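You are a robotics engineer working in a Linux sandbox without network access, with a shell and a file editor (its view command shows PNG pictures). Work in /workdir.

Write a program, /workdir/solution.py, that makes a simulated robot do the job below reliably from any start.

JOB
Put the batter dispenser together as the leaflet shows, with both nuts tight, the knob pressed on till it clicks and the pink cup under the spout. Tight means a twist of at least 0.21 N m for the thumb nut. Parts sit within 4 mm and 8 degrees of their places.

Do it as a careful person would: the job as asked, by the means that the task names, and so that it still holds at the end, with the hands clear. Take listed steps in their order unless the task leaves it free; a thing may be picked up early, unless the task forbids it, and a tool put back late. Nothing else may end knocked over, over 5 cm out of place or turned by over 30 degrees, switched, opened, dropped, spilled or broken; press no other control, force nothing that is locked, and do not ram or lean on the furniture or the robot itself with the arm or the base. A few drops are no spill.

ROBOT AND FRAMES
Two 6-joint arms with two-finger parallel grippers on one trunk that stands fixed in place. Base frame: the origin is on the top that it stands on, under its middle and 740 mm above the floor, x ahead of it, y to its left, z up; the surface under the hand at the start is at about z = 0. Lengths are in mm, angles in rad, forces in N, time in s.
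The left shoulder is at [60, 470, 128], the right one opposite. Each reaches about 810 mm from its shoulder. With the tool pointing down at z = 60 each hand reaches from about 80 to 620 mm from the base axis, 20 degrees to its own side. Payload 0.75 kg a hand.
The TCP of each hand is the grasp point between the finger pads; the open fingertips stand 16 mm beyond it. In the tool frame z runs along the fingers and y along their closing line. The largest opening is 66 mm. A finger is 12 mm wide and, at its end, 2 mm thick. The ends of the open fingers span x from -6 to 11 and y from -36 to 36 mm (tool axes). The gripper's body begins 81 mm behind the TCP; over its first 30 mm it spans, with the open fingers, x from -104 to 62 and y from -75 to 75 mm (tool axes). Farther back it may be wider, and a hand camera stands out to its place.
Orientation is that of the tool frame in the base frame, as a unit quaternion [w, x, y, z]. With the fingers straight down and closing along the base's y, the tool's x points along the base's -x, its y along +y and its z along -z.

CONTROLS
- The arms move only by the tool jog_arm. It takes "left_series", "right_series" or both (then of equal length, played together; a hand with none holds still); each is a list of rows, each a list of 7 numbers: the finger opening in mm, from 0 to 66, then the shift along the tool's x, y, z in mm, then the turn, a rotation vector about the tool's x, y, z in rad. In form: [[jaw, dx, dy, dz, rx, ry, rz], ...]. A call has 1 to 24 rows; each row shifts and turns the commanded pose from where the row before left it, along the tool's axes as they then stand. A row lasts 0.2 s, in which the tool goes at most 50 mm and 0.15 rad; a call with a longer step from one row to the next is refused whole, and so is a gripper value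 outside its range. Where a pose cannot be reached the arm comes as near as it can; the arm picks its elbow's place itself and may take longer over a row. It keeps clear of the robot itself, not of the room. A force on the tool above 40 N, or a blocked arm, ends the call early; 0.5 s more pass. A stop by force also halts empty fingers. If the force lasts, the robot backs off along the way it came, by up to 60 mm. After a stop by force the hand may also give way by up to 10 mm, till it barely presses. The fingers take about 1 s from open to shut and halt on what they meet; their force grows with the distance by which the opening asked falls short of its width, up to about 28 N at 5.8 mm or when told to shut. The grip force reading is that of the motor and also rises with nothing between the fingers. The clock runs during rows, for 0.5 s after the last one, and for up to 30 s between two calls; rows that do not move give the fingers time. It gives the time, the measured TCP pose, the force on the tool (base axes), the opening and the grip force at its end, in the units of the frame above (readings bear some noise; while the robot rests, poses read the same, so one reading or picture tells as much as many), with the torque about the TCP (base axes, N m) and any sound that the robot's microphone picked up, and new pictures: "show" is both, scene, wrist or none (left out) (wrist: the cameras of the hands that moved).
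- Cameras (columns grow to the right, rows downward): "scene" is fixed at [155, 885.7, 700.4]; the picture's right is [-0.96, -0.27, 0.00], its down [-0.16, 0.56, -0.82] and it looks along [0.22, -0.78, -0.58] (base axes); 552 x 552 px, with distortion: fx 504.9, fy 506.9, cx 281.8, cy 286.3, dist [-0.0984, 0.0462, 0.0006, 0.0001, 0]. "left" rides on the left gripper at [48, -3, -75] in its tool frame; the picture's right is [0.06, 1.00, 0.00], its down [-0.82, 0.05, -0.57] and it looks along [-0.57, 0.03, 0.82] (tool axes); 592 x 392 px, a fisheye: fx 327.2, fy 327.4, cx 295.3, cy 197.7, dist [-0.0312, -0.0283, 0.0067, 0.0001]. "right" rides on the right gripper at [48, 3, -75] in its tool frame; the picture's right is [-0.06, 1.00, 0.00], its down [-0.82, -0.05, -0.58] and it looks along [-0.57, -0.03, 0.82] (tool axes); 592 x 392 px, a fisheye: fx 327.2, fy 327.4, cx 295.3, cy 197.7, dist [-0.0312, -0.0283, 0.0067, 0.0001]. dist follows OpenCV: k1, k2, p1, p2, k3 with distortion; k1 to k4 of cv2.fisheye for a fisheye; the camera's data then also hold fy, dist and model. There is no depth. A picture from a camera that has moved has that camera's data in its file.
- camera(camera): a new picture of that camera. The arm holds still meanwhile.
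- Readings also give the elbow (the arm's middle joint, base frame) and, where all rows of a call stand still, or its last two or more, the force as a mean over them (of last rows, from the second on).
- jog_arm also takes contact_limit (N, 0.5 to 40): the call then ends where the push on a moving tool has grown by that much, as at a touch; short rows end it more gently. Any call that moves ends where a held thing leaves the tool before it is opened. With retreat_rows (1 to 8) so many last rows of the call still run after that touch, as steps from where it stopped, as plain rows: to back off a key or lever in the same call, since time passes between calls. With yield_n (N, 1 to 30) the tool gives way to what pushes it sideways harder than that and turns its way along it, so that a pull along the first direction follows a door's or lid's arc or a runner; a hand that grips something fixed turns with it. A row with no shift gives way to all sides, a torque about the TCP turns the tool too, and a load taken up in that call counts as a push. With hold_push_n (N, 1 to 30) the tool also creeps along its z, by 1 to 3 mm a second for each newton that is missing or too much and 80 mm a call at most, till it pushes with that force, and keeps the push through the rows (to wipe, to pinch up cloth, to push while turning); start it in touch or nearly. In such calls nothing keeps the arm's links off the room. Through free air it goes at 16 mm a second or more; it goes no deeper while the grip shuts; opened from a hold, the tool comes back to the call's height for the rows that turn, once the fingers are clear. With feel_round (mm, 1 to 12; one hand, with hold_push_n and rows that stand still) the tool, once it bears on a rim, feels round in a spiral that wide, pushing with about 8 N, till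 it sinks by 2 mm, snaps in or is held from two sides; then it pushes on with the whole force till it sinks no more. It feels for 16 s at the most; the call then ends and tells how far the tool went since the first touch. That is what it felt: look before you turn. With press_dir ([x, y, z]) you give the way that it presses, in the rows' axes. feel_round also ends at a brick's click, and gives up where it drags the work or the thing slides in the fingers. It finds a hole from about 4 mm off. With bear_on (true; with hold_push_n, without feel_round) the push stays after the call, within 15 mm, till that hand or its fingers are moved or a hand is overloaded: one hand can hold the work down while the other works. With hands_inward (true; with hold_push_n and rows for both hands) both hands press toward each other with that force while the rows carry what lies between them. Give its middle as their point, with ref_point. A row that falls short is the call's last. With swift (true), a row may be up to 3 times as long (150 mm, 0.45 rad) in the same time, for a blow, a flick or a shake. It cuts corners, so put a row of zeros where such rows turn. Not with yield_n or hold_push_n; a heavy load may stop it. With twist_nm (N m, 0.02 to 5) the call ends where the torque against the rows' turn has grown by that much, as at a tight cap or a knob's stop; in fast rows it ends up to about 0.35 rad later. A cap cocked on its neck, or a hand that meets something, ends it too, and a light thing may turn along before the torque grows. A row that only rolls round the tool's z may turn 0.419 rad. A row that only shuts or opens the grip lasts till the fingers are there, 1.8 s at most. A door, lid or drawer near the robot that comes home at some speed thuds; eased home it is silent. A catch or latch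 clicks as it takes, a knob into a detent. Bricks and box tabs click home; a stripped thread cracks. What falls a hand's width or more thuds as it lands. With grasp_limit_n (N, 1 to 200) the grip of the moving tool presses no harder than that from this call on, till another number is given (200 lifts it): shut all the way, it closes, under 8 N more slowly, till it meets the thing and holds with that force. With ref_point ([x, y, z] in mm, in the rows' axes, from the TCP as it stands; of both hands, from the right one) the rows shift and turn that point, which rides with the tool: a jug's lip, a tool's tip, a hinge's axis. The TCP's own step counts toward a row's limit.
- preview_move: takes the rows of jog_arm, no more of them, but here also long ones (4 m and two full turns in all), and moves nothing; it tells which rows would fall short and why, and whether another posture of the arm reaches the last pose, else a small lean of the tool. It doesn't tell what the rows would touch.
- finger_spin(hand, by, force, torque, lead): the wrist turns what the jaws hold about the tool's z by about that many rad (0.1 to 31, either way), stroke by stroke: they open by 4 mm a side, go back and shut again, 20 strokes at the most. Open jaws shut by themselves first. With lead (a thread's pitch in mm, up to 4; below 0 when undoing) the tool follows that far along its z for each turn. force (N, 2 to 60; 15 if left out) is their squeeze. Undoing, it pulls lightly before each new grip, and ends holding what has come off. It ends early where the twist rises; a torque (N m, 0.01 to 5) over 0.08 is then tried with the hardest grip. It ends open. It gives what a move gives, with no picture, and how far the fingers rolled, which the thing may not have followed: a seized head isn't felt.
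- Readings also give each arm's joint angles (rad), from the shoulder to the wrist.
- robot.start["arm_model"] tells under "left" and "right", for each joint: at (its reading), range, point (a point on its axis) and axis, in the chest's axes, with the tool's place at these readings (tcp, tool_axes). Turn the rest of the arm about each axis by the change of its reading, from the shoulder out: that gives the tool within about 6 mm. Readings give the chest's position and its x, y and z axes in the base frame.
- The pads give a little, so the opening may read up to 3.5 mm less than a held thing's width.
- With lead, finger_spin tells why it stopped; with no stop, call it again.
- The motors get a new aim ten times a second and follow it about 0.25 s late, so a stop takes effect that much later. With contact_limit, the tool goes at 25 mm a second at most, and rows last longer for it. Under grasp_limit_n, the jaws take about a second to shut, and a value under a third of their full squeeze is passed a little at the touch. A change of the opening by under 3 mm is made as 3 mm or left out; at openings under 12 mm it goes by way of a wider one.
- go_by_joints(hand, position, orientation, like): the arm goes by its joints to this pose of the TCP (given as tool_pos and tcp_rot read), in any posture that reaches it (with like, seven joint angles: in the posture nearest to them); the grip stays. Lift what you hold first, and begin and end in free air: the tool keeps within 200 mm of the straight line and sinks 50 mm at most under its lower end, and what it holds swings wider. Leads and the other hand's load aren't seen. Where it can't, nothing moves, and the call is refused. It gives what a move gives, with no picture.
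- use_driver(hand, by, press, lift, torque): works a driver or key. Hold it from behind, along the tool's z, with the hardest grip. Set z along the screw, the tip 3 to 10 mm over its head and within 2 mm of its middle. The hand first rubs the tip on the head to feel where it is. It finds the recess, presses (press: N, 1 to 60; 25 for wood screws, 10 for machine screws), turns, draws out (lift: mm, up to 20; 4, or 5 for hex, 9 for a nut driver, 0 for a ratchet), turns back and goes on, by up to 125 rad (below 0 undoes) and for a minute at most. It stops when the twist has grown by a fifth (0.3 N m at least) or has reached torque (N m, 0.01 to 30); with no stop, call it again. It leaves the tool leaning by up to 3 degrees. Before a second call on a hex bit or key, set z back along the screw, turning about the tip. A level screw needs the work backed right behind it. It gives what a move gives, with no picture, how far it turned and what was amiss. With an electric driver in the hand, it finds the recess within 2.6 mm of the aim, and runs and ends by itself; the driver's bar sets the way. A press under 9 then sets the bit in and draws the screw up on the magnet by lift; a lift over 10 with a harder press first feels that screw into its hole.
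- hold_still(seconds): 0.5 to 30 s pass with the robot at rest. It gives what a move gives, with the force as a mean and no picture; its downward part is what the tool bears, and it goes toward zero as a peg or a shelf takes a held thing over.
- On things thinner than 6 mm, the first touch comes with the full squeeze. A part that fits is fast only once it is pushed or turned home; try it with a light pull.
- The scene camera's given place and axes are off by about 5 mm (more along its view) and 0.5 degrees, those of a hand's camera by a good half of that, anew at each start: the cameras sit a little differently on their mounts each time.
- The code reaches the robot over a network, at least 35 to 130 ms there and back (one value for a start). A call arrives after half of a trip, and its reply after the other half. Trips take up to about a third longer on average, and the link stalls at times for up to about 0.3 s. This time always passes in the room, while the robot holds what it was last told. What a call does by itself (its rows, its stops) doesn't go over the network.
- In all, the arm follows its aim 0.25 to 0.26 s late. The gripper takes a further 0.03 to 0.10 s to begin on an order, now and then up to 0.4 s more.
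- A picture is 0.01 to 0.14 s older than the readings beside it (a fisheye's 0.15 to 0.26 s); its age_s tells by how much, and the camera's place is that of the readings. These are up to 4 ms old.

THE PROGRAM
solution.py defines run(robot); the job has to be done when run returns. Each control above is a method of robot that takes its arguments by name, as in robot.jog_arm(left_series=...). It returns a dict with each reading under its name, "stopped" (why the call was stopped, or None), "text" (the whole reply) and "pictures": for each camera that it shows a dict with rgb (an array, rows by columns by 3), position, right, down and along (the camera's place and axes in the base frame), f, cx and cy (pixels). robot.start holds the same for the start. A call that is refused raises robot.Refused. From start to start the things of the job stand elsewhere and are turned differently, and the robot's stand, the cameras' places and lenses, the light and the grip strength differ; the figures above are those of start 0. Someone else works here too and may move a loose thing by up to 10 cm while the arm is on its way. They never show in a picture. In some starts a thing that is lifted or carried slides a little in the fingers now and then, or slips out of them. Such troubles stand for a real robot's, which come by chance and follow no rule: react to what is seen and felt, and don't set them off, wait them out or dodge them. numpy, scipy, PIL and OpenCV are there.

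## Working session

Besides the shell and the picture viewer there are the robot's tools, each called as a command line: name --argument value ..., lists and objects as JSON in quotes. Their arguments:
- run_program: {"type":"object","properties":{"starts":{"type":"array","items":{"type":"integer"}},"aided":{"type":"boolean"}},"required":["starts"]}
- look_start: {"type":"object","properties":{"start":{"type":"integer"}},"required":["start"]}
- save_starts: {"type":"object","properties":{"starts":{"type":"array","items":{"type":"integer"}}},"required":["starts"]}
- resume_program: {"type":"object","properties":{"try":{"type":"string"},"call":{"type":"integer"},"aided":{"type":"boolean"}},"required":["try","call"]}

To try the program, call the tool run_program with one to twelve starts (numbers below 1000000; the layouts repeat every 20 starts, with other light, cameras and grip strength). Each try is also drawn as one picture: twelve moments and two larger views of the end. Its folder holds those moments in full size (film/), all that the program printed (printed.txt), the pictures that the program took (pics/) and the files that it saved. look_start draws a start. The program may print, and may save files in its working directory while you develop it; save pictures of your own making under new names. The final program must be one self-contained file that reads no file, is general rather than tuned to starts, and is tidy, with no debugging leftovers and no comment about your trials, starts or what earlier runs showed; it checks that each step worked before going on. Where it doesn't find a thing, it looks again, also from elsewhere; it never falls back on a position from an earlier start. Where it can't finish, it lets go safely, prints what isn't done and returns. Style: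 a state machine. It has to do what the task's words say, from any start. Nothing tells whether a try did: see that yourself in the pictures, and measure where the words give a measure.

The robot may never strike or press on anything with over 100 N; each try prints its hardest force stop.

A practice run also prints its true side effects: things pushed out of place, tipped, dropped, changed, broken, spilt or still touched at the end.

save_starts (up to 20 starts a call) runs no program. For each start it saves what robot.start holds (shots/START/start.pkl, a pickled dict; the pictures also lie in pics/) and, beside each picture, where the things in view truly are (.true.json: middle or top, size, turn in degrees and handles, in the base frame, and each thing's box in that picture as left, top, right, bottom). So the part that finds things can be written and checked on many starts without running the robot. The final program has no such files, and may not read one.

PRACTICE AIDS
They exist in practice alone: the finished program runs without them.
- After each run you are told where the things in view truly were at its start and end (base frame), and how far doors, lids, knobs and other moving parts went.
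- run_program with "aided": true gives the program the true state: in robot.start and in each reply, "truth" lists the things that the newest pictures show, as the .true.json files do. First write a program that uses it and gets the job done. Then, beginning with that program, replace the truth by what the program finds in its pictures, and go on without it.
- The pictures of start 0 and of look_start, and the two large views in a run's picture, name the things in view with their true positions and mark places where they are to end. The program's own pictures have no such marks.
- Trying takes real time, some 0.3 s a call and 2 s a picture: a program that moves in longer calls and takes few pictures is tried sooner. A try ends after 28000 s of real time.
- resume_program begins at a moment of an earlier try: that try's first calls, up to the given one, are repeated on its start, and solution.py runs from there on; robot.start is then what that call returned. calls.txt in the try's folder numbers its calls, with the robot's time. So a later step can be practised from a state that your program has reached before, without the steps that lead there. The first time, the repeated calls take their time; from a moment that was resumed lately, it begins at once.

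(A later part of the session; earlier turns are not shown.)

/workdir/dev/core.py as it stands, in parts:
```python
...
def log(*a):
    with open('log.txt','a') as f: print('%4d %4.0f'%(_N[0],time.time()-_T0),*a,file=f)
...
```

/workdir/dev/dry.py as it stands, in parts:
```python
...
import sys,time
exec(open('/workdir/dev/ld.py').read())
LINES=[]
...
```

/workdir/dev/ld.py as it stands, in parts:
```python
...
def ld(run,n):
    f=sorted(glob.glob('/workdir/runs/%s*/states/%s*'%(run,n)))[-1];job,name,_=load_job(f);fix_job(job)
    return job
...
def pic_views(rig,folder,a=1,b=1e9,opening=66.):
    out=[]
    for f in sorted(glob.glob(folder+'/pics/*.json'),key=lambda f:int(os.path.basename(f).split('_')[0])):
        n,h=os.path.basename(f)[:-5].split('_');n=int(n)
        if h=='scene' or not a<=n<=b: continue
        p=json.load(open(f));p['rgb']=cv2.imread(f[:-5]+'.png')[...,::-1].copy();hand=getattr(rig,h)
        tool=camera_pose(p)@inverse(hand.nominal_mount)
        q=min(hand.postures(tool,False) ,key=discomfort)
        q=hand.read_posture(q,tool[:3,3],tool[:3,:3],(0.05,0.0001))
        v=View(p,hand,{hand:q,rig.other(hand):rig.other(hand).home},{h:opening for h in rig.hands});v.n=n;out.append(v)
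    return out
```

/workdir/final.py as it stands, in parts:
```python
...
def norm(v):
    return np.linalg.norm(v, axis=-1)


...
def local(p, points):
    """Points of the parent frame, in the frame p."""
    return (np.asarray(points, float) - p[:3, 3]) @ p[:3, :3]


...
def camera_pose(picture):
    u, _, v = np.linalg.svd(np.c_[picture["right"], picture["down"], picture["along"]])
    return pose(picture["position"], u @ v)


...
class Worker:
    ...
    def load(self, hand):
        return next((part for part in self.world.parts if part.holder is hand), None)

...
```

run_program --starts '[2060,2061,2062,2064,2066,2067,2068,2069]'

```text
start 2060: the program ran to its end; ended at 1294 s after 755 calls; force stops 0; side effects: none; picture: runs/068_start2060/film.png
truly, at the start (base frame, mm): dispenser stand middle [322.0, 4.0, 103.0], turned 93.0 degrees; small pink cup middle [471.0, -59.0, 27.0], turned 132.0 degrees; funnel yoke middle [351.0, 313.0, 28.0], turned 0.0 degrees; batter funnel middle [162.0, -200.0, 40.0], turned -90.0 degrees; valve rod middle [466.0, -157.0, 105.0], turned -90.0 degrees; valve spring middle [431.0, -118.0, 26.0], turned 123.0 degrees; funnel lid middle [264.0, -330.0, 27.0], turned -40.0 degrees; thumb nut middle [196.0, 155.0, 14.0], turned 111.0 degrees; thumb nut middle [440.0, 85.0, 21.0], turned 120.0 degrees; valve knob middle [424.0, 220.0, 25.0], turned -105.0 degrees; dispenser board middle [366.0, 28.0, 20.0], turned -90.0 degrees; dispenser leaflet middle [646.0, 339.0, 133.0], turned -89.0 degrees
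truly, at the end (base frame, mm): dispenser stand middle [325.0, 6.0, 103.0], turned 93.0 degrees; small pink cup middle [326.0, 6.0, 53.0], turned -168.0 degrees; funnel yoke middle [325.0, 6.0, 176.0], turned -87.0 degrees; batter funnel middle [326.0, 6.0, 151.0], turned 118.0 degrees; valve rod middle [326.0, 5.0, 177.0], turned -70.0 degrees; funnel lid middle [327.0, 5.0, 226.0], turned -141.0 degrees; thumb nut middle [330.0, -89.0, 188.0], turned 156.0 degrees; thumb nut middle [320.0, 101.0, 188.0], turned 5.0 degrees; valve knob middle [326.0, 4.0, 273.0], turned -150.0 degrees; steamer cloth middle [472.0, -535.0, 27.0], its own corners [[395.0, -482.0, 3.0], [361.0, -587.0, 2.0], [506.0, -607.0, 0.0], [500.0, -397.0, 47.0]], 25% lying open; dispenser leaflet middle [646.0, 339.0, 133.0], turned -89.0 degrees
Twist measured on the nuts: 0.42 and 0.41 N m.
The dispenser is put together.

start 2061: the program ran to its end; ended at 1637 s after 949 calls; force stops 0; side effects: none; picture: runs/068_start2061/film.png
truly, at the start (base frame, mm): dispenser stand middle [523.0, -98.0, 97.0], turned -2.0 degrees; small pink cup middle [243.0, -313.0, 27.0], turned 55.0 degrees; funnel yoke middle [351.0, 213.0, 28.0], turned 0.0 degrees; batter funnel middle [486.0, -364.0, 80.0], turned 130.0 degrees; valve rod middle [466.0, -257.0, 105.0], turned -90.0 degrees; valve spring middle [339.0, -93.0, 26.0], turned 66.0 degrees; funnel lid middle [256.0, -132.0, 27.0], turned -94.0 degrees; thumb nut middle [163.0, -16.0, 9.0], turned -113.0 degrees; thumb nut middle [431.0, 7.0, 21.0], turned 170.0 degrees; valve knob middle [307.0, 104.0, 25.0], turned 103.0 degrees; dispenser board middle [366.0, -72.0, 20.0], turned -90.0 degrees; dispenser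 leaflet middle [638.0, 228.0, 133.0], turned -90.0 degrees
truly, at the end (base frame, mm): dispenser stand middle [379.0, -15.0, 103.0], turned -75.0 degrees; small pink cup middle [380.0, -15.0, 53.0], turned 49.0 degrees; funnel yoke middle [380.0, -15.0, 176.0], turned 105.0 degrees; batter funnel middle [380.0, -16.0, 151.0], turned 158.0 degrees; funnel lid middle [382.0, -16.0, 226.0], turned -93.0 degrees; thumb nut middle [404.0, -107.0, 188.0], turned -172.0 degrees; thumb nut middle [355.0, 76.0, 188.0], turned 143.0 degrees; valve knob middle [381.0, -16.0, 273.0], turned 75.0 degrees; dispenser leaflet middle [638.0, 228.0, 133.0], turned -90.0 degrees
Twist measured on the nuts: 0.42 and 0.41 N m.
The dispenser is put together.

start 2062: the program ran to its end; ended at 1905 s after 1081 calls; force stops 0; side effects: none; picture: runs/068_start2062/film.png
truly, at the start (base frame, mm): dispenser stand middle [282.0, 102.0, 97.0], turned 178.0 degrees; small pink cup middle [256.0, -97.0, 27.0], turned -90.0 degrees; funnel yoke middle [351.0, 363.0, 28.0], turned 0.0 degrees; batter funnel middle [489.0, -233.0, 80.0], turned 127.0 degrees; valve rod middle [466.0, -107.0, 105.0], turned -90.0 degrees; valve spring middle [517.0, -117.0, 26.0], turned 20.0 degrees; funnel lid middle [344.0, -223.0, 27.0], turned 115.0 degrees; thumb nut middle [236.0, 259.0, 21.0], turned 111.0 degrees; thumb nut middle [501.0, 245.0, 21.0], turned -72.0 degrees; valve knob middle [476.0, 157.0, 25.0], turned 36.0 degrees; steamer cloth middle [473.0, -485.0, 27.0], its own corners [[395.0, -432.0, 3.0], [362.0, -537.0, 2.0], [506.0, -556.0, 0.0], [500.0, -347.0, 47.0]], 25% lying open; dispenser board middle [366.0, 78.0, 20.0], turned -90.0 degrees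; purple puto pack middle [146.0, -635.0, 23.0], turned 3.0 degrees; dispenser leaflet middle [638.0, 378.0, 133.0], turned -90.0 degrees
truly, at the end (base frame, mm): dispenser stand middle [286.0, 23.0, 103.0], turned -88.0 degrees; small pink cup middle [286.0, 22.0, 53.0], turned -88.0 degrees; funnel yoke middle [286.0, 22.0, 176.0], turned -88.0 degrees; batter funnel middle [287.0, 23.0, 151.0], turned 164.0 degrees; valve rod middle [287.0, 23.0, 177.0], turned -66.0 degrees; funnel lid middle [286.0, 23.0, 226.0], turned 148.0 degrees; thumb nut middle [290.0, -72.0, 188.0], turned -151.0 degrees; thumb nut middle [283.0, 118.0, 188.0], turned -97.0 degrees; valve knob middle [286.0, 22.0, 273.0], turned 9.0 degrees; steamer cloth middle [473.0, -485.0, 27.0], its own corners [[395.0, -432.0, 3.0], [362.0, -537.0, 2.0], [506.0, -556.0, 0.0], [500.0, -347.0, 47.0]], 25% lying open; purple puto pack middle [146.0, -635.0, 23.0], turned 3.0 degrees; dispenser leaflet middle [638.0, 378.0, 133.0], turned -90.0 degrees
Trouble in ready_stand: the stand does not come along
Trouble in check: the nut is not seen on its seat
Trouble in insert: the spring does not go on
Twist measured on the nuts: 0.38 and 0.38 N m.
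The dispenser is put together.

start 2064: the program ran to its end; ended at 1632 s after 949 calls; force stops 0; side effects: none; picture: runs/068_start2064/film.png
truly, at the start (base frame, mm): dispenser stand middle [458.0, 41.0, 103.0], turned -92.0 degrees; small pink cup middle [333.0, -25.0, 27.0], turned -166.0 degrees; funnel yoke middle [350.0, 313.0, 28.0], turned 0.0 degrees; batter funnel middle [465.0, -296.0, 80.0], turned -17.0 degrees; valve rod middle [464.0, -158.0, 105.0], turned -90.0 degrees; valve spring middle [361.0, -211.0, 26.0], turned 32.0 degrees; funnel lid middle [198.0, -172.0, 26.0], turned -10.0 degrees; thumb nut middle [210.0, 215.0, 21.0], turned -122.0 degrees; thumb nut middle [375.0, 212.0, 21.0], turned -105.0 degrees; valve knob middle [318.0, 128.0, 25.0], turned 10.0 degrees; dispenser board middle [365.0, 27.0, 20.0], turned -90.0 degrees; steamer cloth middle [472.0, -535.0, 27.0], its own corners [[395.0, -482.0, 3.0], [361.0, -587.0, 2.0], [506.0, -607.0, 0.0], [500.0, -397.0, 47.0]], 25% lying open; purple puto pack middle [146.0, -685.0, 23.0], turned 3.0 degrees; dispenser leaflet middle [638.0, 328.0, 133.0], turned -90.0 degrees
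truly, at the end (base frame, mm): dispenser stand middle [332.0, 1.0, 103.0], turned -83.0 degrees; small pink cup middle [332.0, 0.0, 53.0], turned -174.0 degrees; funnel yoke middle [331.0, 0.0, 176.0], turned -83.0 degrees; batter funnel middle [332.0, 0.0, 151.0], turned 16.0 degrees; valve rod middle [332.0, -1.0, 177.0], turned -73.0 degrees; funnel lid middle [332.0, -1.0, 226.0], turned 28.0 degrees; thumb nut middle [344.0, -94.0, 188.0], turned 178.0 degrees; thumb nut middle [319.0, 95.0, 188.0], turned -139.0 degrees; valve knob middle [332.0, -2.0, 273.0], turned -11.0 degrees; steamer cloth middle [472.0, -535.0, 27.0], its own corners [[395.0, -482.0, 3.0], [361.0, -587.0, 2.0], [506.0, -607.0, 0.0], [500.0, -397.0, 47.0]], 25% lying open; dispenser leaflet middle [638.0, 328.0, 133.0], turned -90.0 degrees
Trouble in insert: the spring does not go on
Trouble in approach: no free route for the right hand
Twist measured on the nuts: 0.40 and 0.40 N m.
The dispenser is put together.

start 2066: the program ran to its end; ended at 1484 s after 863 calls; force stops 0; side effects: none; picture: runs/068_start2066/film.png
truly, at the start (base frame, mm): dispenser stand middle [319.0, 50.0, 103.0], turned 12.0 degrees; small pink cup middle [303.0, -168.0, 27.0], turned 78.0 degrees; funnel yoke middle [351.0, 313.0, 28.0], turned 0.0 degrees; batter funnel middle [431.0, -323.0, 80.0], turned 96.0 degrees; valve rod middle [466.0, -157.0, 105.0], turned -90.0 degrees; valve spring middle [232.0, -98.0, 26.0], turned 164.0 degrees; funnel lid middle [220.0, -314.0, 27.0], turned 121.0 degrees; thumb nut middle [164.0, 225.0, 9.0], turned 115.0 degrees; thumb nut middle [435.0, 213.0, 21.0], turned 11.0 degrees; valve knob middle [509.0, 201.0, 25.0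], turned 93.0 degrees; dispenser board middle [366.0, 28.0, 20.0], turned -90.0 degrees; dispenser leaflet middle [638.0, 328.0, 133.0], turned -90.0 degrees
truly, at the end (base frame, mm): dispenser stand middle [359.0, 17.0, 103.0], turned 92.0 degrees; small pink cup middle [359.0, 18.0, 53.0], turned 92.0 degrees; funnel yoke middle [360.0, 18.0, 176.0], turned -88.0 degrees; batter funnel middle [360.0, 18.0, 151.0], turned 124.0 degrees; valve rod middle [361.0, 18.0, 177.0], turned -132.0 degrees; funnel lid middle [361.0, 18.0, 226.0], turned 2.0 degrees; thumb nut middle [362.0, -78.0, 188.0], turned 62.0 degrees; thumb nut middle [357.0, 112.0, 188.0], turned -33.0 degrees; valve knob middle [362.0, 17.0, 273.0], turned 65.0 degrees; steamer cloth middle [472.0, -535.0, 27.0], its own corners [[395.0, -482.0, 3.0], [361.0, -587.0, 2.0], [506.0, -607.0, 0.0], [500.0, -397.0, 47.0]], 25% lying open; dispenser leaflet middle [638.0, 328.0, 133.0], turned -90.0 degrees
Trouble in insert: the yoke does not go on
Trouble in pick: the lid has slipped
Twist measured on the nuts: 0.39 and 0.40 N m.
The dispenser is put together.

start 2067: the program ran to its end; ended at 1554 s after 902 calls; force stops 0; side effects: none; picture: runs/068_start2067/film.png
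truly, at the start (base frame, mm): dispenser stand middle [240.0, 15.0, 97.0], turned 10.0 degrees; small pink cup middle [478.0, -55.0, 27.0], turned 84.0 degrees; funnel yoke middle [351.0, 313.0, 28.0], turned 0.0 degrees; batter funnel middle [369.0, -257.0, 80.0], turned -160.0 degrees; valve rod middle [466.0, -157.0, 105.0], turned -90.0 degrees; valve spring middle [229.0, -162.0, 26.0], turned -19.0 degrees; funnel lid middle [219.0, -272.0, 27.0], turned -123.0 degrees; thumb nut middle [208.0, 206.0, 21.0], turned 63.0 degrees; thumb nut middle [448.0, 88.0, 21.0], turned -99.0 degrees; valve knob middle [589.0, 80.0, 13.0], turned 121.0 degrees; dispenser board middle [366.0, 28.0, 20.0], turned -90.0 degrees; dispenser leaflet middle [647.0, 343.0, 133.0], turned -91.0 degrees
truly, at the end (base frame, mm): dispenser stand middle [287.0, 22.0, 103.0], turned 79.0 degrees; small pink cup middle [287.0, 22.0, 53.0], turned 62.0 degrees; funnel yoke middle [288.0, 21.0, 176.0], turned -101.0 degrees; batter funnel middle [288.0, 22.0, 151.0], turned -129.0 degrees; valve rod middle [288.0, 22.0, 177.0], turned -62.0 degrees; funnel lid middle [288.0, 23.0, 226.0], turned 114.0 degrees; thumb nut middle [305.0, 115.0, 188.0], turned 72.0 degrees; thumb nut middle [270.0, -72.0, 188.0], turned -138.0 degrees; valve knob middle [288.0, 22.0, 273.0], turned -55.0 degrees; steamer cloth middle [472.0, -535.0, 27.0], its own corners [[395.0, -482.0, 3.0], [361.0, -587.0, 2.0], [506.0, -607.0, 0.0], [500.0, -397.0, 47.0]], 25% lying open; dispenser leaflet middle [647.0, 343.0, 133.0], turned -91.0 degrees
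Trouble in next_step: the cup is not in sight
Trouble in insert: the yoke has slipped
Twist measured on the nuts: 0.39 and 0.39 N m.
The dispenser is put together.

start 2068: the program ran to its end; ended at 1587 s after 871 calls; force stops 0; side effects: none; picture: runs/068_start2068/film.png
truly, at the start (base frame, mm): dispenser stand middle [496.0, 11.0, 97.0], turned -174.0 degrees; small pink cup middle [258.0, -24.0, 27.0], turned 142.0 degrees; funnel yoke middle [351.0, 313.0, 28.0], turned 0.0 degrees; batter funnel middle [448.0, -314.0, 80.0], turned -140.0 degrees; valve rod middle [466.0, -157.0, 105.0], turned -90.0 degrees; valve spring middle [198.0, -200.0, 14.0], turned -50.0 degrees; funnel lid middle [235.0, -292.0, 27.0], turned 116.0 degrees; thumb nut middle [220.0, 148.0, 21.0], turned -167.0 degrees; thumb nut middle [411.0, 217.0, 21.0], turned -155.0 degrees; valve knob middle [361.0, 121.0, 25.0], turned -29.0 degrees; dispenser board middle [366.0, 28.0, 20.0], turned -90.0 degrees; dispenser leaflet middle [645.0, 342.0, 133.0], turned -91.0 degrees
truly, at the end (base frame, mm): dispenser stand middle [318.0, -30.0, 103.0], turned -94.0 degrees; small pink cup middle [318.0, -30.0, 53.0], turned 105.0 degrees; funnel yoke middle [318.0, -31.0, 176.0], turned -94.0 degrees; batter funnel middle [318.0, -30.0, 151.0], turned -103.0 degrees; funnel lid middle [318.0, -29.0, 226.0], turned -94.0 degrees; thumb nut middle [325.0, 65.0, 188.0], turned -166.0 degrees; thumb nut middle [312.0, -125.0, 188.0], turned -17.0 degrees; valve knob middle [317.0, -30.0, 273.0], turned 74.0 degrees; steamer cloth middle [472.0, -535.0, 27.0], its own corners [[395.0, -482.0, 3.0], [361.0, -587.0, 2.0], [506.0, -607.0, 0.0], [500.0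, -397.0, 47.0]], 25% lying open; dispenser leaflet middle [645.0, 342.0, 133.0], turned -91.0 degrees
Twist measured on the nuts: 0.40 and 0.38 N m.
The dispenser is put together.

start 2069: the program ran to its end; ended at 1702 s after 932 calls; force stops 0; side effects: none; picture: runs/068_start2069/film.png
truly, at the start (base frame, mm): dispenser stand middle [265.0, -103.0, 97.0], turned -174.0 degrees; small pink cup middle [453.0, -51.0, 27.0], turned -68.0 degrees; funnel yoke middle [351.0, 213.0, 28.0], turned 0.0 degrees; batter funnel middle [486.0, -358.0, 80.0], turned 158.0 degrees; valve rod middle [466.0, -257.0, 105.0], turned -90.0 degrees; valve spring middle [438.0, -194.0, 26.0], turned -12.0 degrees; funnel lid middle [254.0, -260.0, 27.0], turned 135.0 degrees; thumb nut middle [158.0, 114.0, 9.0], turned -156.0 degrees; thumb nut middle [361.0, 8.0, 21.0], turned 57.0 degrees; valve knob middle [386.0, 95.0, 25.0], turned -18.0 degrees; dispenser board middle [366.0, -72.0, 20.0], turned -90.0 degrees; dispenser leaflet middle [638.0, 228.0, 133.0], turned -90.0 degrees
truly, at the end (base frame, mm): dispenser stand middle [300.0, -45.0, 103.0], turned 107.0 degrees; small pink cup middle [299.0, -45.0, 53.0], turned -52.0 degrees; funnel yoke middle [300.0, -46.0, 176.0], turned -73.0 degrees; batter funnel middle [300.0, -45.0, 151.0], turned -168.0 degrees; valve rod middle [301.0, -45.0, 177.0], turned -60.0 degrees; funnel lid middle [300.0, -44.0, 226.0], turned -102.0 degrees; thumb nut middle [272.0, 45.0, 188.0], turned 179.0 degrees; thumb nut middle [328.0, -136.0, 188.0], turned 19.0 degrees; valve knob middle [302.0, -44.0, 273.0], turned 14.0 degrees; steamer cloth middle [472.0, -635.0, 27.0], its own corners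 [[395.0, -582.0, 3.0], [361.0, -687.0, 2.0], [506.0, -707.0, 0.0], [500.0, -497.0, 47.0]], 25% lying open; dispenser leaflet middle [638.0, 228.0, 133.0], turned -90.0 degrees; dispenser board middle [366.0, -72.0, 20.0], turned -90.0 degrees
Trouble in next_step: the cup is not in sight
Twist measured on the nuts: 0.38 and 0.39 N m.
The dispenser is put together.
```

```bash
cd /workdir; cmp final.py solution.py && echo same; cmp solution.py runs/068_start2060/solution.py && echo same_as_run; ls runs/068_start2060/film | tr '\n' ' '
python3 - <<'EOF'
import cv2,glob,numpy as np
ims=[]
for d in sorted(glob.glob('/workdir/runs/068_*')):
    im=cv2.imread(d+'/film.png')[600:1000,120:520].copy()
    f=sorted(glob.glob(d+'/film/*'))
    cv2.putText(im,d[-4:],(5,20),0,0.7,(255,255,255),2);ims.append(im)
cv2.imwrite('/workdir/view/e68.png',np.vstack([np.hstack(ims[:4]),np.hstack(ims[4:])]))
EOF
```

```text
same
same_as_run
00_0s.png 01_36s.png 02_101s.png 03_146s.png 04_209s.png 05_296s.png 06_455s.png 07_632s.png 08_821s.png 09_964s.png 10_1128s.png 11_1294s.png 
```

View /workdir/view/e68.png

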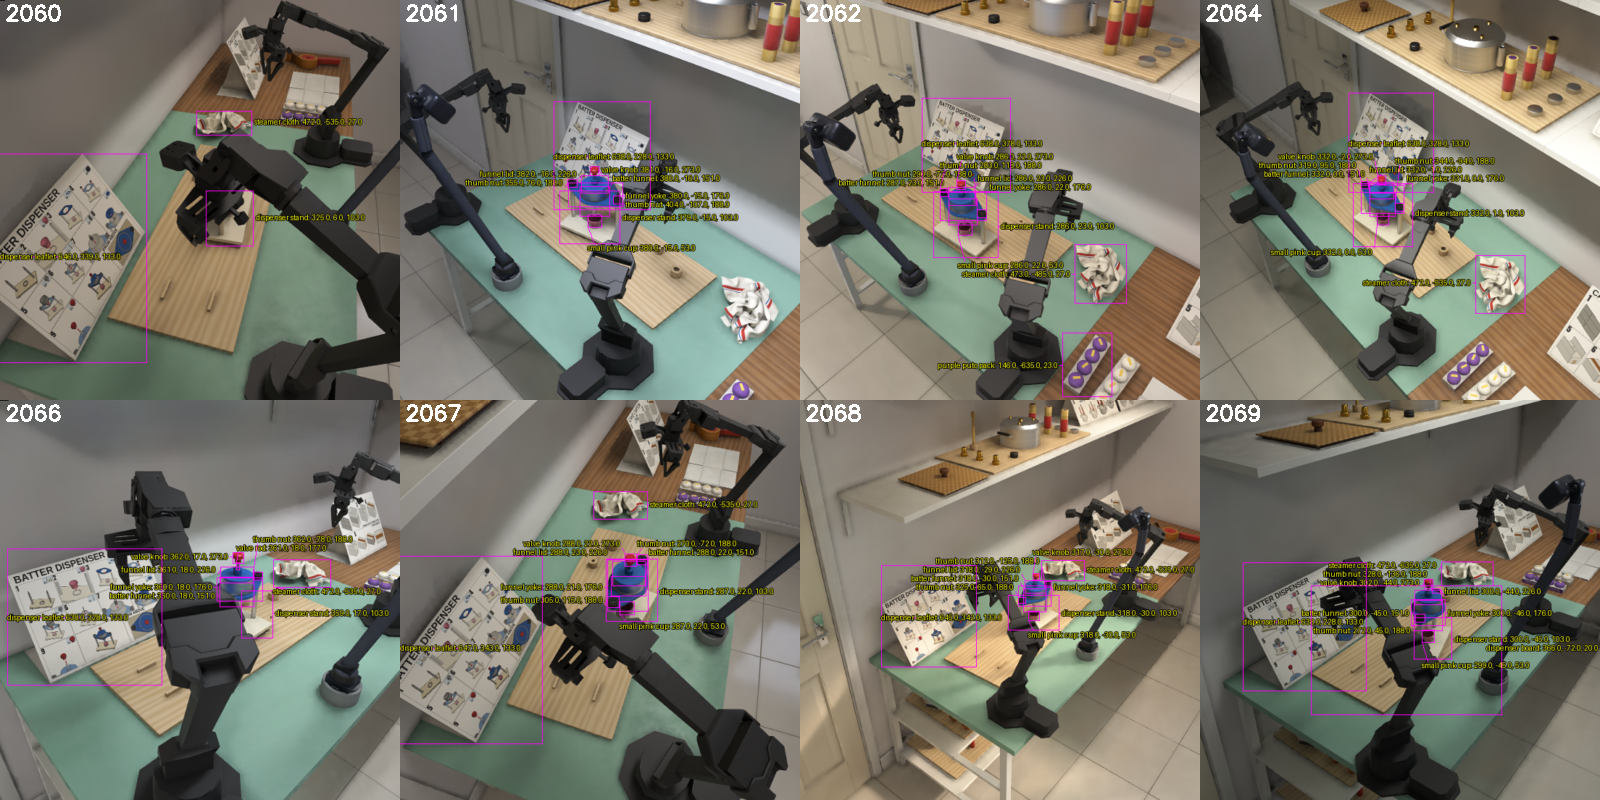

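run_program --starts '[2071,2072,2074,2075,2077,2083,2085,2090]'

```text
start 2071: the program ran to its end; ended at 2375 s after 1193 calls; force stops 0; side effects: none; picture: runs/069_start2071/film.png
truly, at the start (base frame, mm): dispenser stand middle [283.0, -18.0, 103.0], turned -102.0 degrees; small pink cup middle [210.0, -192.0, 27.0], turned 66.0 degrees; funnel yoke middle [351.0, 313.0, 28.0], turned 0.0 degrees; batter funnel middle [417.0, -310.0, 80.0], turned -23.0 degrees; valve rod middle [466.0, -157.0, 105.0], turned -90.0 degrees; valve spring middle [541.0, 25.0, 7.0], turned -91.0 degrees; funnel lid middle [215.0, -322.0, 27.0], turned -14.0 degrees; thumb nut middle [179.0, 180.0, 9.0], turned -87.0 degrees; thumb nut middle [443.0, 93.0, 21.0], turned 144.0 degrees; valve knob middle [301.0, 208.0, 25.0], turned 144.0 degrees; dispenser board middle [366.0, 28.0, 20.0], turned -90.0 degrees; dispenser leaflet middle [643.0, 325.0, 133.0], turned -91.0 degrees
truly, at the end (base frame, mm): dispenser stand middle [284.0, -16.0, 103.0], turned -101.0 degrees; small pink cup middle [285.0, -17.0, 53.0], turned 12.0 degrees; funnel yoke middle [284.0, -16.0, 176.0], turned -101.0 degrees; batter funnel middle [284.0, -16.0, 151.0], turned 12.0 degrees; valve rod middle [284.0, -16.0, 177.0], turned -68.0 degrees; funnel lid middle [285.0, -17.0, 226.0], turned -134.0 degrees; thumb nut middle [267.0, -110.0, 188.0], turned 128.0 degrees; thumb nut middle [302.0, 77.0, 188.0], turned 107.0 degrees; valve knob middle [285.0, -17.0, 273.0], turned 89.0 degrees; steamer cloth middle [472.0, -535.0, 27.0], its own corners [[395.0, -482.0, 3.0], [361.0, -587.0, 2.0], [506.0, -607.0, 0.0], [500.0, -397.0, 47.0]], 25% lying open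; dispenser leaflet middle [643.0, 325.0, 133.0], turned -91.0 degrees
Trouble in insert: the yoke does not go on
Trouble in insert: the yoke does not go on
Trouble in next_step: the cup is not in sight
Trouble in choose_grasp: there is no way to take the cup
Trouble in next_step: the cup is not in sight
Trouble in choose_grasp: there is no way to take the cup
Trouble in choose_grasp: there is no way to take the cup
Trouble in choose_grasp: there is no way to take the cup
Trouble in choose_grasp: there is no way to take the cup
Twist measured on the nuts: 0.38 and 0.42 N m.
The dispenser is put together.

start 2072: the program ran to its end; ended at 1495 s after 822 calls; force stops 0; side effects: none; picture: runs/069_start2072/film.png
truly, at the start (base frame, mm): dispenser stand middle [510.0, -16.0, 97.0], turned 2.0 degrees; small pink cup middle [212.0, -40.0, 27.0], turned -6.0 degrees; funnel yoke middle [351.0, 313.0, 28.0], turned 0.0 degrees; batter funnel middle [428.0, -303.0, 80.0], turned -132.0 degrees; valve rod middle [466.0, -157.0, 105.0], turned -90.0 degrees; valve spring middle [300.0, -347.0, 26.0], turned -26.0 degrees; funnel lid middle [207.0, -298.0, 27.0], turned -169.0 degrees; thumb nut middle [179.0, 251.0, 9.0], turned 105.0 degrees; thumb nut middle [278.0, 200.0, 21.0], turned 46.0 degrees; valve knob middle [503.0, 248.0, 25.0], turned 54.0 degrees; dispenser board middle [366.0, 28.0, 20.0], turned -90.0 degrees; dispenser leaflet middle [638.0, 328.0, 133.0], turned -90.0 degrees
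truly, at the end (base frame, mm): dispenser stand middle [359.0, -4.0, 103.0], turned 86.0 degrees; small pink cup middle [358.0, -4.0, 53.0], turned -21.0 degrees; funnel yoke middle [359.0, -4.0, 176.0], turned -94.0 degrees; batter funnel middle [360.0, -4.0, 151.0], turned -102.0 degrees; valve rod middle [360.0, -3.0, 177.0], turned -73.0 degrees; funnel lid middle [360.0, -3.0, 226.0], turned -32.0 degrees; thumb nut middle [352.0, -99.0, 188.0], turned 107.0 degrees; thumb nut middle [366.0, 91.0, 188.0], turned 31.0 degrees; valve knob middle [360.0, -2.0, 273.0], turned 37.0 degrees; steamer cloth middle [473.0, -535.0, 27.0], its own corners [[395.0, -482.0, 3.0], [362.0, -587.0, 2.0], [506.0, -606.0, 0.0], [500.0, -397.0, 47.0]], 25% lying open; dispenser leaflet middle [638.0, 328.0, 133.0], turned -90.0 degrees
Trouble in pick: the funnel has slipped
Trouble in insert: the funnel has slipped
Twist measured on the nuts: 0.41 and 0.40 N m.
The dispenser is put together.

start 2074: the program ran to its end; ended at 1326 s after 772 calls; force stops 0; side effects: none; picture: runs/069_start2074/film.png
truly, at the start (base frame, mm): dispenser stand middle [281.0, -22.0, 103.0], turned -90.0 degrees; small pink cup middle [408.0, -90.0, 27.0], turned -168.0 degrees; funnel yoke middle [301.0, 263.0, 28.0], turned 0.0 degrees; batter funnel middle [450.0, -338.0, 80.0], turned -39.0 degrees; valve rod middle [416.0, -207.0, 105.0], turned -90.0 degrees; valve spring middle [411.0, 16.0, 26.0], turned 103.0 degrees; funnel lid middle [229.0, -250.0, 27.0], turned 28.0 degrees; thumb nut middle [119.0, 159.0, 9.0], turned 144.0 degrees; thumb nut middle [396.0, 153.0, 21.0], turned 5.0 degrees; valve knob middle [349.0, 146.0, 25.0], turned -170.0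 degrees; dispenser board middle [316.0, -22.0, 20.0], turned -90.0 degrees; dispenser leaflet middle [594.0, 285.0, 133.0], turned -89.0 degrees
truly, at the end (base frame, mm): dispenser stand middle [283.0, -17.0, 103.0], turned -89.0 degrees; small pink cup middle [283.0, -16.0, 53.0], turned -150.0 degrees; funnel yoke middle [283.0, -17.0, 176.0], turned -89.0 degrees; batter funnel middle [283.0, -17.0, 151.0], turned 31.0 degrees; valve rod middle [283.0, -17.0, 177.0], turned -57.0 degrees; funnel lid middle [284.0, -17.0, 226.0], turned -90.0 degrees; thumb nut middle [286.0, -112.0, 188.0], turned 104.0 degrees; thumb nut middle [281.0, 78.0, 188.0], turned -51.0 degrees; valve knob middle [284.0, -17.0, 273.0], turned 162.0 degrees; steamer cloth middle [422.0, -585.0, 27.0], its own corners [[345.0, -532.0, 3.0], [311.0, -637.0, 2.0], [456.0, -657.0, 0.0], [450.0, -447.0, 47.0]], 25% lying open; dispenser leaflet middle [594.0, 285.0, 133.0], turned -89.0 degrees
Twist measured on the nuts: 0.39 and 0.40 N m.
The dispenser is put together.

start 2075: the program ran to its end; ended at 1853 s after 1027 calls; force stops 0; side effects: none; picture: runs/069_start2075/film.png
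truly, at the start (base frame, mm): dispenser stand middle [223.0, -9.0, 103.0], turned 134.0 degrees; small pink cup middle [246.0, -208.0, 27.0], turned 59.0 degrees; funnel yoke middle [301.0, 263.0, 28.0], turned 0.0 degrees; batter funnel middle [354.0, -384.0, 80.0], turned -177.0 degrees; valve rod middle [416.0, -207.0, 105.0], turned -90.0 degrees; valve spring middle [394.0, -105.0, 26.0], turned 43.0 degrees; funnel lid middle [228.0, -340.0, 27.0], turned 8.0 degrees; thumb nut middle [118.0, 199.0, 9.0], turned 12.0 degrees; thumb nut middle [352.0, 172.0, 21.0], turned -169.0 degrees; valve knob middle [386.0, 102.0, 25.0], turned 93.0 degrees; dispenser board middle [316.0, -22.0, 20.0], turned -90.0 degrees; dispenser leaflet middle [588.0, 278.0, 133.0], turned -90.0 degrees; steamer cloth middle [422.0, -585.0, 27.0], its own corners [[345.0, -532.0, 3.0], [311.0, -637.0, 2.0], [456.0, -657.0, 0.0], [450.0, -447.0, 47.0]], 25% lying open
truly, at the end (base frame, mm): dispenser stand middle [254.0, 5.0, 103.0], turned 104.0 degrees; small pink cup middle [254.0, 5.0, 53.0], turned 84.0 degrees; funnel yoke middle [254.0, 5.0, 176.0], turned -76.0 degrees; batter funnel middle [254.0, 6.0, 151.0], turned -145.0 degrees; valve rod middle [254.0, 6.0, 177.0], turned -52.0 degrees; funnel lid middle [255.0, 6.0, 226.0], turned -103.0 degrees; thumb nut middle [276.0, -87.0, 188.0], turned 31.0 degrees; thumb nut middle [231.0, 98.0, 188.0], turned 150.0 degrees; valve knob middle [254.0, 7.0, 273.0], turned 67.0 degrees; steamer cloth middle [422.0, -585.0, 27.0], its own corners [[345.0, -532.0, 3.0], [311.0, -637.0, 2.0], [456.0, -657.0, 0.0], [450.0, -447.0, 47.0]], 25% lying open; dispenser leaflet middle [588.0, 278.0, 133.0], turned -90.0 degrees
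Trouble in pick: the cup has slipped
Trouble in next_step: the nut is not in sight
Trouble in put_by: a move was stopped: stopped in row 10 (left hand): the held thing left the tool; the commanded pose is now the measured one
Trouble in approach: the lid has slipped
Twist measured on the nuts: 0.38 and 0.42 N m.
The dispenser is put together.

start 2077: the program ran to its end; ended at 1499 s after 902 calls; force stops 0; side effects: none; picture: runs/069_start2077/film.png
truly, at the start (base frame, mm): dispenser stand middle [362.0, -125.0, 103.0], turned 178.0 degrees; small pink cup middle [191.0, -64.0, 21.0], turned -123.0 degrees; funnel yoke middle [351.0, 213.0, 28.0], turned 0.0 degrees; batter funnel middle [438.0, -344.0, 80.0], turned -73.0 degrees; valve rod middle [466.0, -257.0, 105.0], turned -90.0 degrees; valve spring middle [505.0, -177.0, 26.0], turned 99.0 degrees; funnel lid middle [269.0, -340.0, 27.0], turned -77.0 degrees; thumb nut middle [176.0, 70.0, 9.0], turned -179.0 degrees; thumb nut middle [508.0, 58.0, 21.0], turned 10.0 degrees; valve knob middle [325.0, 111.0, 25.0], turned -161.0 degrees; dispenser board middle [366.0, -72.0, 20.0], turned -90.0 degrees; dispenser leaflet middle [646.0, 218.0, 133.0], turned -90.0 degrees; steamer cloth middle [472.0, -635.0, 27.0], its own corners [[395.0, -582.0, 3.0], [361.0, -687.0, 2.0], [506.0, -707.0, 0.0], [500.0, -497.0, 47.0]], 25% lying open
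truly, at the end (base frame, mm): dispenser stand middle [362.0, -32.0, 103.0], turned 116.0 degrees; small pink cup middle [361.0, -33.0, 53.0], turned -176.0 degrees; funnel yoke middle [362.0, -33.0, 176.0], turned -64.0 degrees; batter funnel middle [363.0, -32.0, 151.0], turned -46.0 degrees; funnel lid middle [363.0, -31.0, 226.0], turned 83.0 degrees; thumb nut middle [320.0, 53.0, 188.0], turned 102.0 degrees; thumb nut middle [404.0, -117.0, 188.0], turned -79.0 degrees; valve knob middle [363.0, -31.0, 273.0], turned -120.0 degrees; steamer cloth middle [472.0, -635.0, 27.0], its own corners [[395.0, -582.0, 3.0], [361.0, -687.0, 2.0], [506.0, -707.0, 0.0], [500.0, -497.0, 47.0]], 25% lying open
Twist measured on the nuts: 0.39 and 0.40 N m.
The dispenser is put together.

start 2083: the program ran to its end; ended at 1555 s after 892 calls; force stops 0; side effects: none; picture: runs/069_start2083/film.png
truly, at the start (base frame, mm): dispenser stand middle [381.0, 67.0, 103.0], turned -18.0 degrees; small pink cup middle [392.0, -125.0, 27.0], turned 101.0 degrees; funnel yoke middle [351.0, 313.0, 28.0], turned 0.0 degrees; batter funnel middle [508.0, -285.0, 80.0], turned -105.0 degrees; valve rod middle [466.0, -157.0, 105.0], turned -90.0 degrees; valve spring middle [325.0, -186.0, 26.0], turned -38.0 degrees; funnel lid middle [239.0, -280.0, 27.0], turned -175.0 degrees; thumb nut middle [196.0, 218.0, 14.0], turned 70.0 degrees; thumb nut middle [345.0, 202.0, 21.0], turned 46.0 degrees; valve knob middle [468.0, 203.0, 25.0], turned -109.0 degrees; dispenser board middle [366.0, 28.0, 20.0], turned -90.0 degrees; dispenser leaflet middle [645.0, 324.0, 133.0], turned -89.0 degrees
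truly, at the end (base frame, mm): dispenser stand middle [310.0, 24.0, 103.0], turned 74.0 degrees; small pink cup middle [309.0, 23.0, 53.0], turned 131.0 degrees; funnel yoke middle [311.0, 23.0, 176.0], turned -107.0 degrees; batter funnel middle [311.0, 23.0, 151.0], turned -57.0 degrees; valve rod middle [311.0, 23.0, 177.0], turned -76.0 degrees; funnel lid middle [312.0, 22.0, 226.0], turned 87.0 degrees; thumb nut middle [337.0, 115.0, 188.0], turned -16.0 degrees; thumb nut middle [284.0, -67.0, 188.0], turned -45.0 degrees; valve knob middle [312.0, 22.0, 273.0], turned -140.0 degrees; steamer cloth middle [473.0, -535.0, 27.0], its own corners [[395.0, -482.0, 3.0], [362.0, -587.0, 2.0], [506.0, -606.0, 0.0], [500.0, -397.0, 47.0]], 25% lying open; dispenser leaflet middle [645.0, 324.0, 133.0], turned -89.0 degrees
Trouble in insert: the funnel has slipped
Twist measured on the nuts: 0.40 and 0.45 N m.
The dispenser is put together.

start 2085: the program ran to its end; ended at 1501 s after 872 calls; force stops 0; side effects: none; picture: runs/069_start2085/film.png
truly, at the start (base frame, mm): dispenser stand middle [281.0, -22.0, 103.0], turned -90.0 degrees; small pink cup middle [125.0, -137.0, 22.0], turned 85.0 degrees; funnel yoke middle [301.0, 263.0, 28.0], turned 0.0 degrees; batter funnel middle [312.0, -357.0, 80.0], turned -180.0 degrees; valve rod middle [416.0, -207.0, 105.0], turned -90.0 degrees; valve spring middle [376.0, -137.0, 26.0], turned 73.0 degrees; funnel lid middle [150.0, -262.0, 26.0], turned 22.0 degrees; thumb nut middle [144.0, 69.0, 11.0], turned 102.0 degrees; thumb nut middle [413.0, 28.0, 21.0], turned -93.0 degrees; valve knob middle [456.0, 83.0, 25.0], turned 18.0 degrees; dispenser board middle [316.0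, -22.0, 20.0], turned -90.0 degrees; dispenser leaflet middle [599.0, 275.0, 133.0], turned -90.0 degrees
truly, at the end (base frame, mm): dispenser stand middle [291.0, -17.0, 103.0], turned -88.0 degrees; small pink cup middle [291.0, -18.0, 53.0], turned -110.0 degrees; funnel yoke middle [291.0, -17.0, 176.0], turned -88.0 degrees; batter funnel middle [291.0, -16.0, 151.0], turned -124.0 degrees; funnel lid middle [292.0, -16.0, 226.0], turned -124.0 degrees; thumb nut middle [295.0, -112.0, 188.0], turned 75.0 degrees; thumb nut middle [288.0, 78.0, 188.0], turned -163.0 degrees; valve knob middle [292.0, -15.0, 273.0], turned 5.0 degrees; steamer cloth middle [423.0, -585.0, 27.0], its own corners [[345.0, -532.0, 3.0], [312.0, -637.0, 2.0], [456.0, -656.0, 0.0], [450.0, -447.0, 47.0]], 25% lying open; dispenser leaflet middle [599.0, 275.0, 133.0], turned -90.0 degrees
Trouble in insert: the yoke does not go on
Trouble in regrip: the nut is not seen on its stud
Trouble in regrip: the nut is not seen on its stud
Twist measured on the nuts: 0.39 and 0.38 N m.
The dispenser is put together.

start 2090: the program ran to its end; ended at 1931 s after 1154 calls; force stops 0; side effects: none; picture: runs/069_start2090/film.png
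truly, at the start (base frame, mm): dispenser stand middle [241.0, 48.0, 103.0], turned -96.0 degrees; small pink cup middle [406.0, -175.0, 27.0], turned 171.0 degrees; funnel yoke middle [351.0, 313.0, 28.0], turned 0.0 degrees; batter funnel middle [589.0, 4.0, 36.0], turned -98.0 degrees; valve rod middle [466.0, -157.0, 105.0], turned -90.0 degrees; valve spring middle [346.0, 50.0, 26.0], turned -52.0 degrees; funnel lid middle [473.0, -318.0, 27.0], turned -75.0 degrees; thumb nut middle [197.0, 216.0, 14.0], turned 69.0 degrees; thumb nut middle [404.0, 126.0, 21.0], turned 124.0 degrees; valve knob middle [459.0, 196.0, 25.0], turned -115.0 degrees; dispenser board middle [366.0, 28.0, 20.0], turned -90.0 degrees
truly, at the end (base frame, mm): dispenser stand middle [283.0, 15.0, 103.0], turned -87.0 degrees; small pink cup middle [282.0, 16.0, 53.0], turned 159.0 degrees; funnel yoke middle [282.0, 14.0, 176.0], turned -87.0 degrees; batter funnel middle [283.0, 14.0, 151.0], turned 112.0 degrees; valve rod middle [284.0, 14.0, 177.0], turned -48.0 degrees; funnel lid middle [283.0, 15.0, 226.0], turned -25.0 degrees; thumb nut middle [288.0, -80.0, 188.0], turned -172.0 degrees; thumb nut middle [278.0, 110.0, 188.0], turned 88.0 degrees; valve knob middle [284.0, 14.0, 273.0], turned -141.0 degrees; steamer cloth middle [472.0, -535.0, 27.0], its own corners [[395.0, -482.0, 3.0], [361.0, -587.0, 2.0], [506.0, -607.0, 0.0], [500.0, -397.0, 47.0]], 25% lying open; dispenser leaflet middle [642.0, 323.0, 133.0], turned -90.0 degrees
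Trouble in insert: the yoke does not go on
Trouble in insert: the yoke does not go on
Trouble in insert: the yoke does not go on
Trouble in pick: the funnel has slipped
Trouble in pick: the rod has slipped
Twist measured on the nuts: 0.40 and 0.40 N m.
The dispenser is put together.
```

```bash
cd /workdir; cmp final.py solution.py && echo same
cat > /tmp/spr.py <<'EOF'
exec(open('/workdir/dev/ld.py').read())
ends={2060:(326,6),2061:(380,-16),2062:(287,23),2064:(332,0),2066:(360,18),2067:(288,22),2068:(318,-30),2069:(300,-45),
2071:(284,-16),2072:(360,-4),2074:(283,-17),2075:(254,6),2077:(363,-32),2083:(311,23),2085:(291,-16),2090:(283,14)}
ims=[]
for s,(x,y) in ends.items():
    d=glob.glob('/workdir/runs/06[89]_start%d'%s)[0];c=np.array([x,y,205.]);cand=[]
    fs=sorted(glob.glob(d+'/pics/*.json'),key=lambda f:int(os.path.basename(f).split('_')[0]))
    for f in fs:
        if 'scene' in f: continue
        p=json.load(open(f));P=camera_pose(p);q=local(P,c);dist=norm(q)
        if dist>260 or q[2]<0.8*dist or P[2,3]<265: continue
        ang=np.arctan2(norm(q[:2]),q[2]);uv=q[:2]/norm(q[:2])*ang*p['f']+[p['cx'],p['cy']]
        if not(60<uv[0]<530 and 60<uv[1]<330): continue
        im=cv2.imread(f[:-5]+'.png');r=int(327*16/dist);u,v=uv.astype(int)
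        crop=im[max(v-r,0):v+r,u-r:u+r].astype(float)+4
        blue=(np.log(crop[...,0]/crop[...,2])>0.45).mean()
        cand.append((os.path.basename(f)[:-5],blue,im,u,v,dist))
    # the last two pictures in which the funnel's mouth is still open, before the lid hovers over it
    tail=len(cand)
    while tail>0 and not(cand[tail-1][1]<0.06 and cand[tail-2][1]<0.06): tail-=1
    row=[]
    for n,b,im,u,v,dist in cand[tail-2:tail]:
        r=int(327*55/dist);pad=cv2.copyMakeBorder(im,r,r,r,r,0)
        t=cv2.resize(pad[v:v+2*r,u:u+2*r],(200,200),interpolation=cv2.INTER_CUBIC)[::-1,::-1].copy()
        t=(255*(t/255.)**0.7).astype(np.uint8)
        cv2.putText(t,'%d %s'%(s,n),(3,14),0,0.45,(0,255,255),1);row.append(t)
    ims.append(np.hstack(row))
cv2.imwrite('/workdir/view/spr.png',np.vstack([np.hstack(ims[i:i+4]) for i in range(0,16,4)]))
EOF
python3 /tmp/spr.py; tail -3 runs/069_start2071/calls.txt; ls runs/069_start2071/pics | grep png | sort -n | tail -130 | tr '\n' ' '
```

```text
same
1191 2365.9 s camera
1192 2371.0 s jog_arm
1193 2375.0 s jog_arm
951_left.png 953_left.png 955_left.png 957_left.png 959_left.png 961_left.png 963_left.png 966_left.png 968_left.png 972_right.png 974_right.png 976_right.png 978_right.png 980_right.png 982_right.png 984_right.png 987_right.png 989_right.png 992_right.png 994_right.png 997_left.png 999_left.png 1001_left.png 1004_left.png 1006_left.png 1008_left.png 1011_left.png 1014_left.png 1016_left.png 1019_right.png 1021_right.png 1023_right.png 1025_right.png 1027_right.png 1030_right.png 1033_right.png 1035_right.png 1038_left.png 1040_right.png 1045_left.png 1047_left.png 1049_left.png 1051_left.png 1053_left.png 1055_left.png 1058_left.png 1061_left.png 1063_left.png 1066_right.png 1068_right.png 1070_right.png 1072_right.png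 1074_right.png 1076_right.png 1079_right.png 1082_right.png 1084_right.png 1088_right.png 1091_right.png 1094_left.png 1096_left.png 1098_left.png 1100_left.png 1102_left.png 1104_left.png 1107_left.png 1110_left.png 1112_left.png 1115_right.png 1117_right.png 1119_right.png 1121_right.png 1123_right.png 1125_right.png 1128_right.png 1132_right.png 1134_right.png 1137_right.png 1139_left.png 1141_right.png 1143_left.png 1147_left.png 1149_left.png 1151_left.png 1153_left.png 1155_left.png 1157_left.png 1160_left.png 1163_left.png 1165_left.png 1169_right.png 1171_right.png 1173_right.png 1175_right.png 1177_right.png 1179_right.png 1182_right.png 1185_right.png 1187_right.png 1190_right.png 1192_left.png 1194_right.png 1196_left.png 1201_left.png 1203_left.png 1205_left.png 1207_left.png 1209_left.png 1211_left.png 1213_left.png 1215_left.png 1218_left.png 1220_left.png 1223_right.png 1225_right.png 1227_right.png 1229_right.png 1231_right.png 1233_right.png 1236_right.png 1239_right.png 1241_right.png 1244_right.png 1246_left.png 1248_left.png 1251_right.png 1253_left.png 1255_right.png 1257_left.png 1259_left.png 
```

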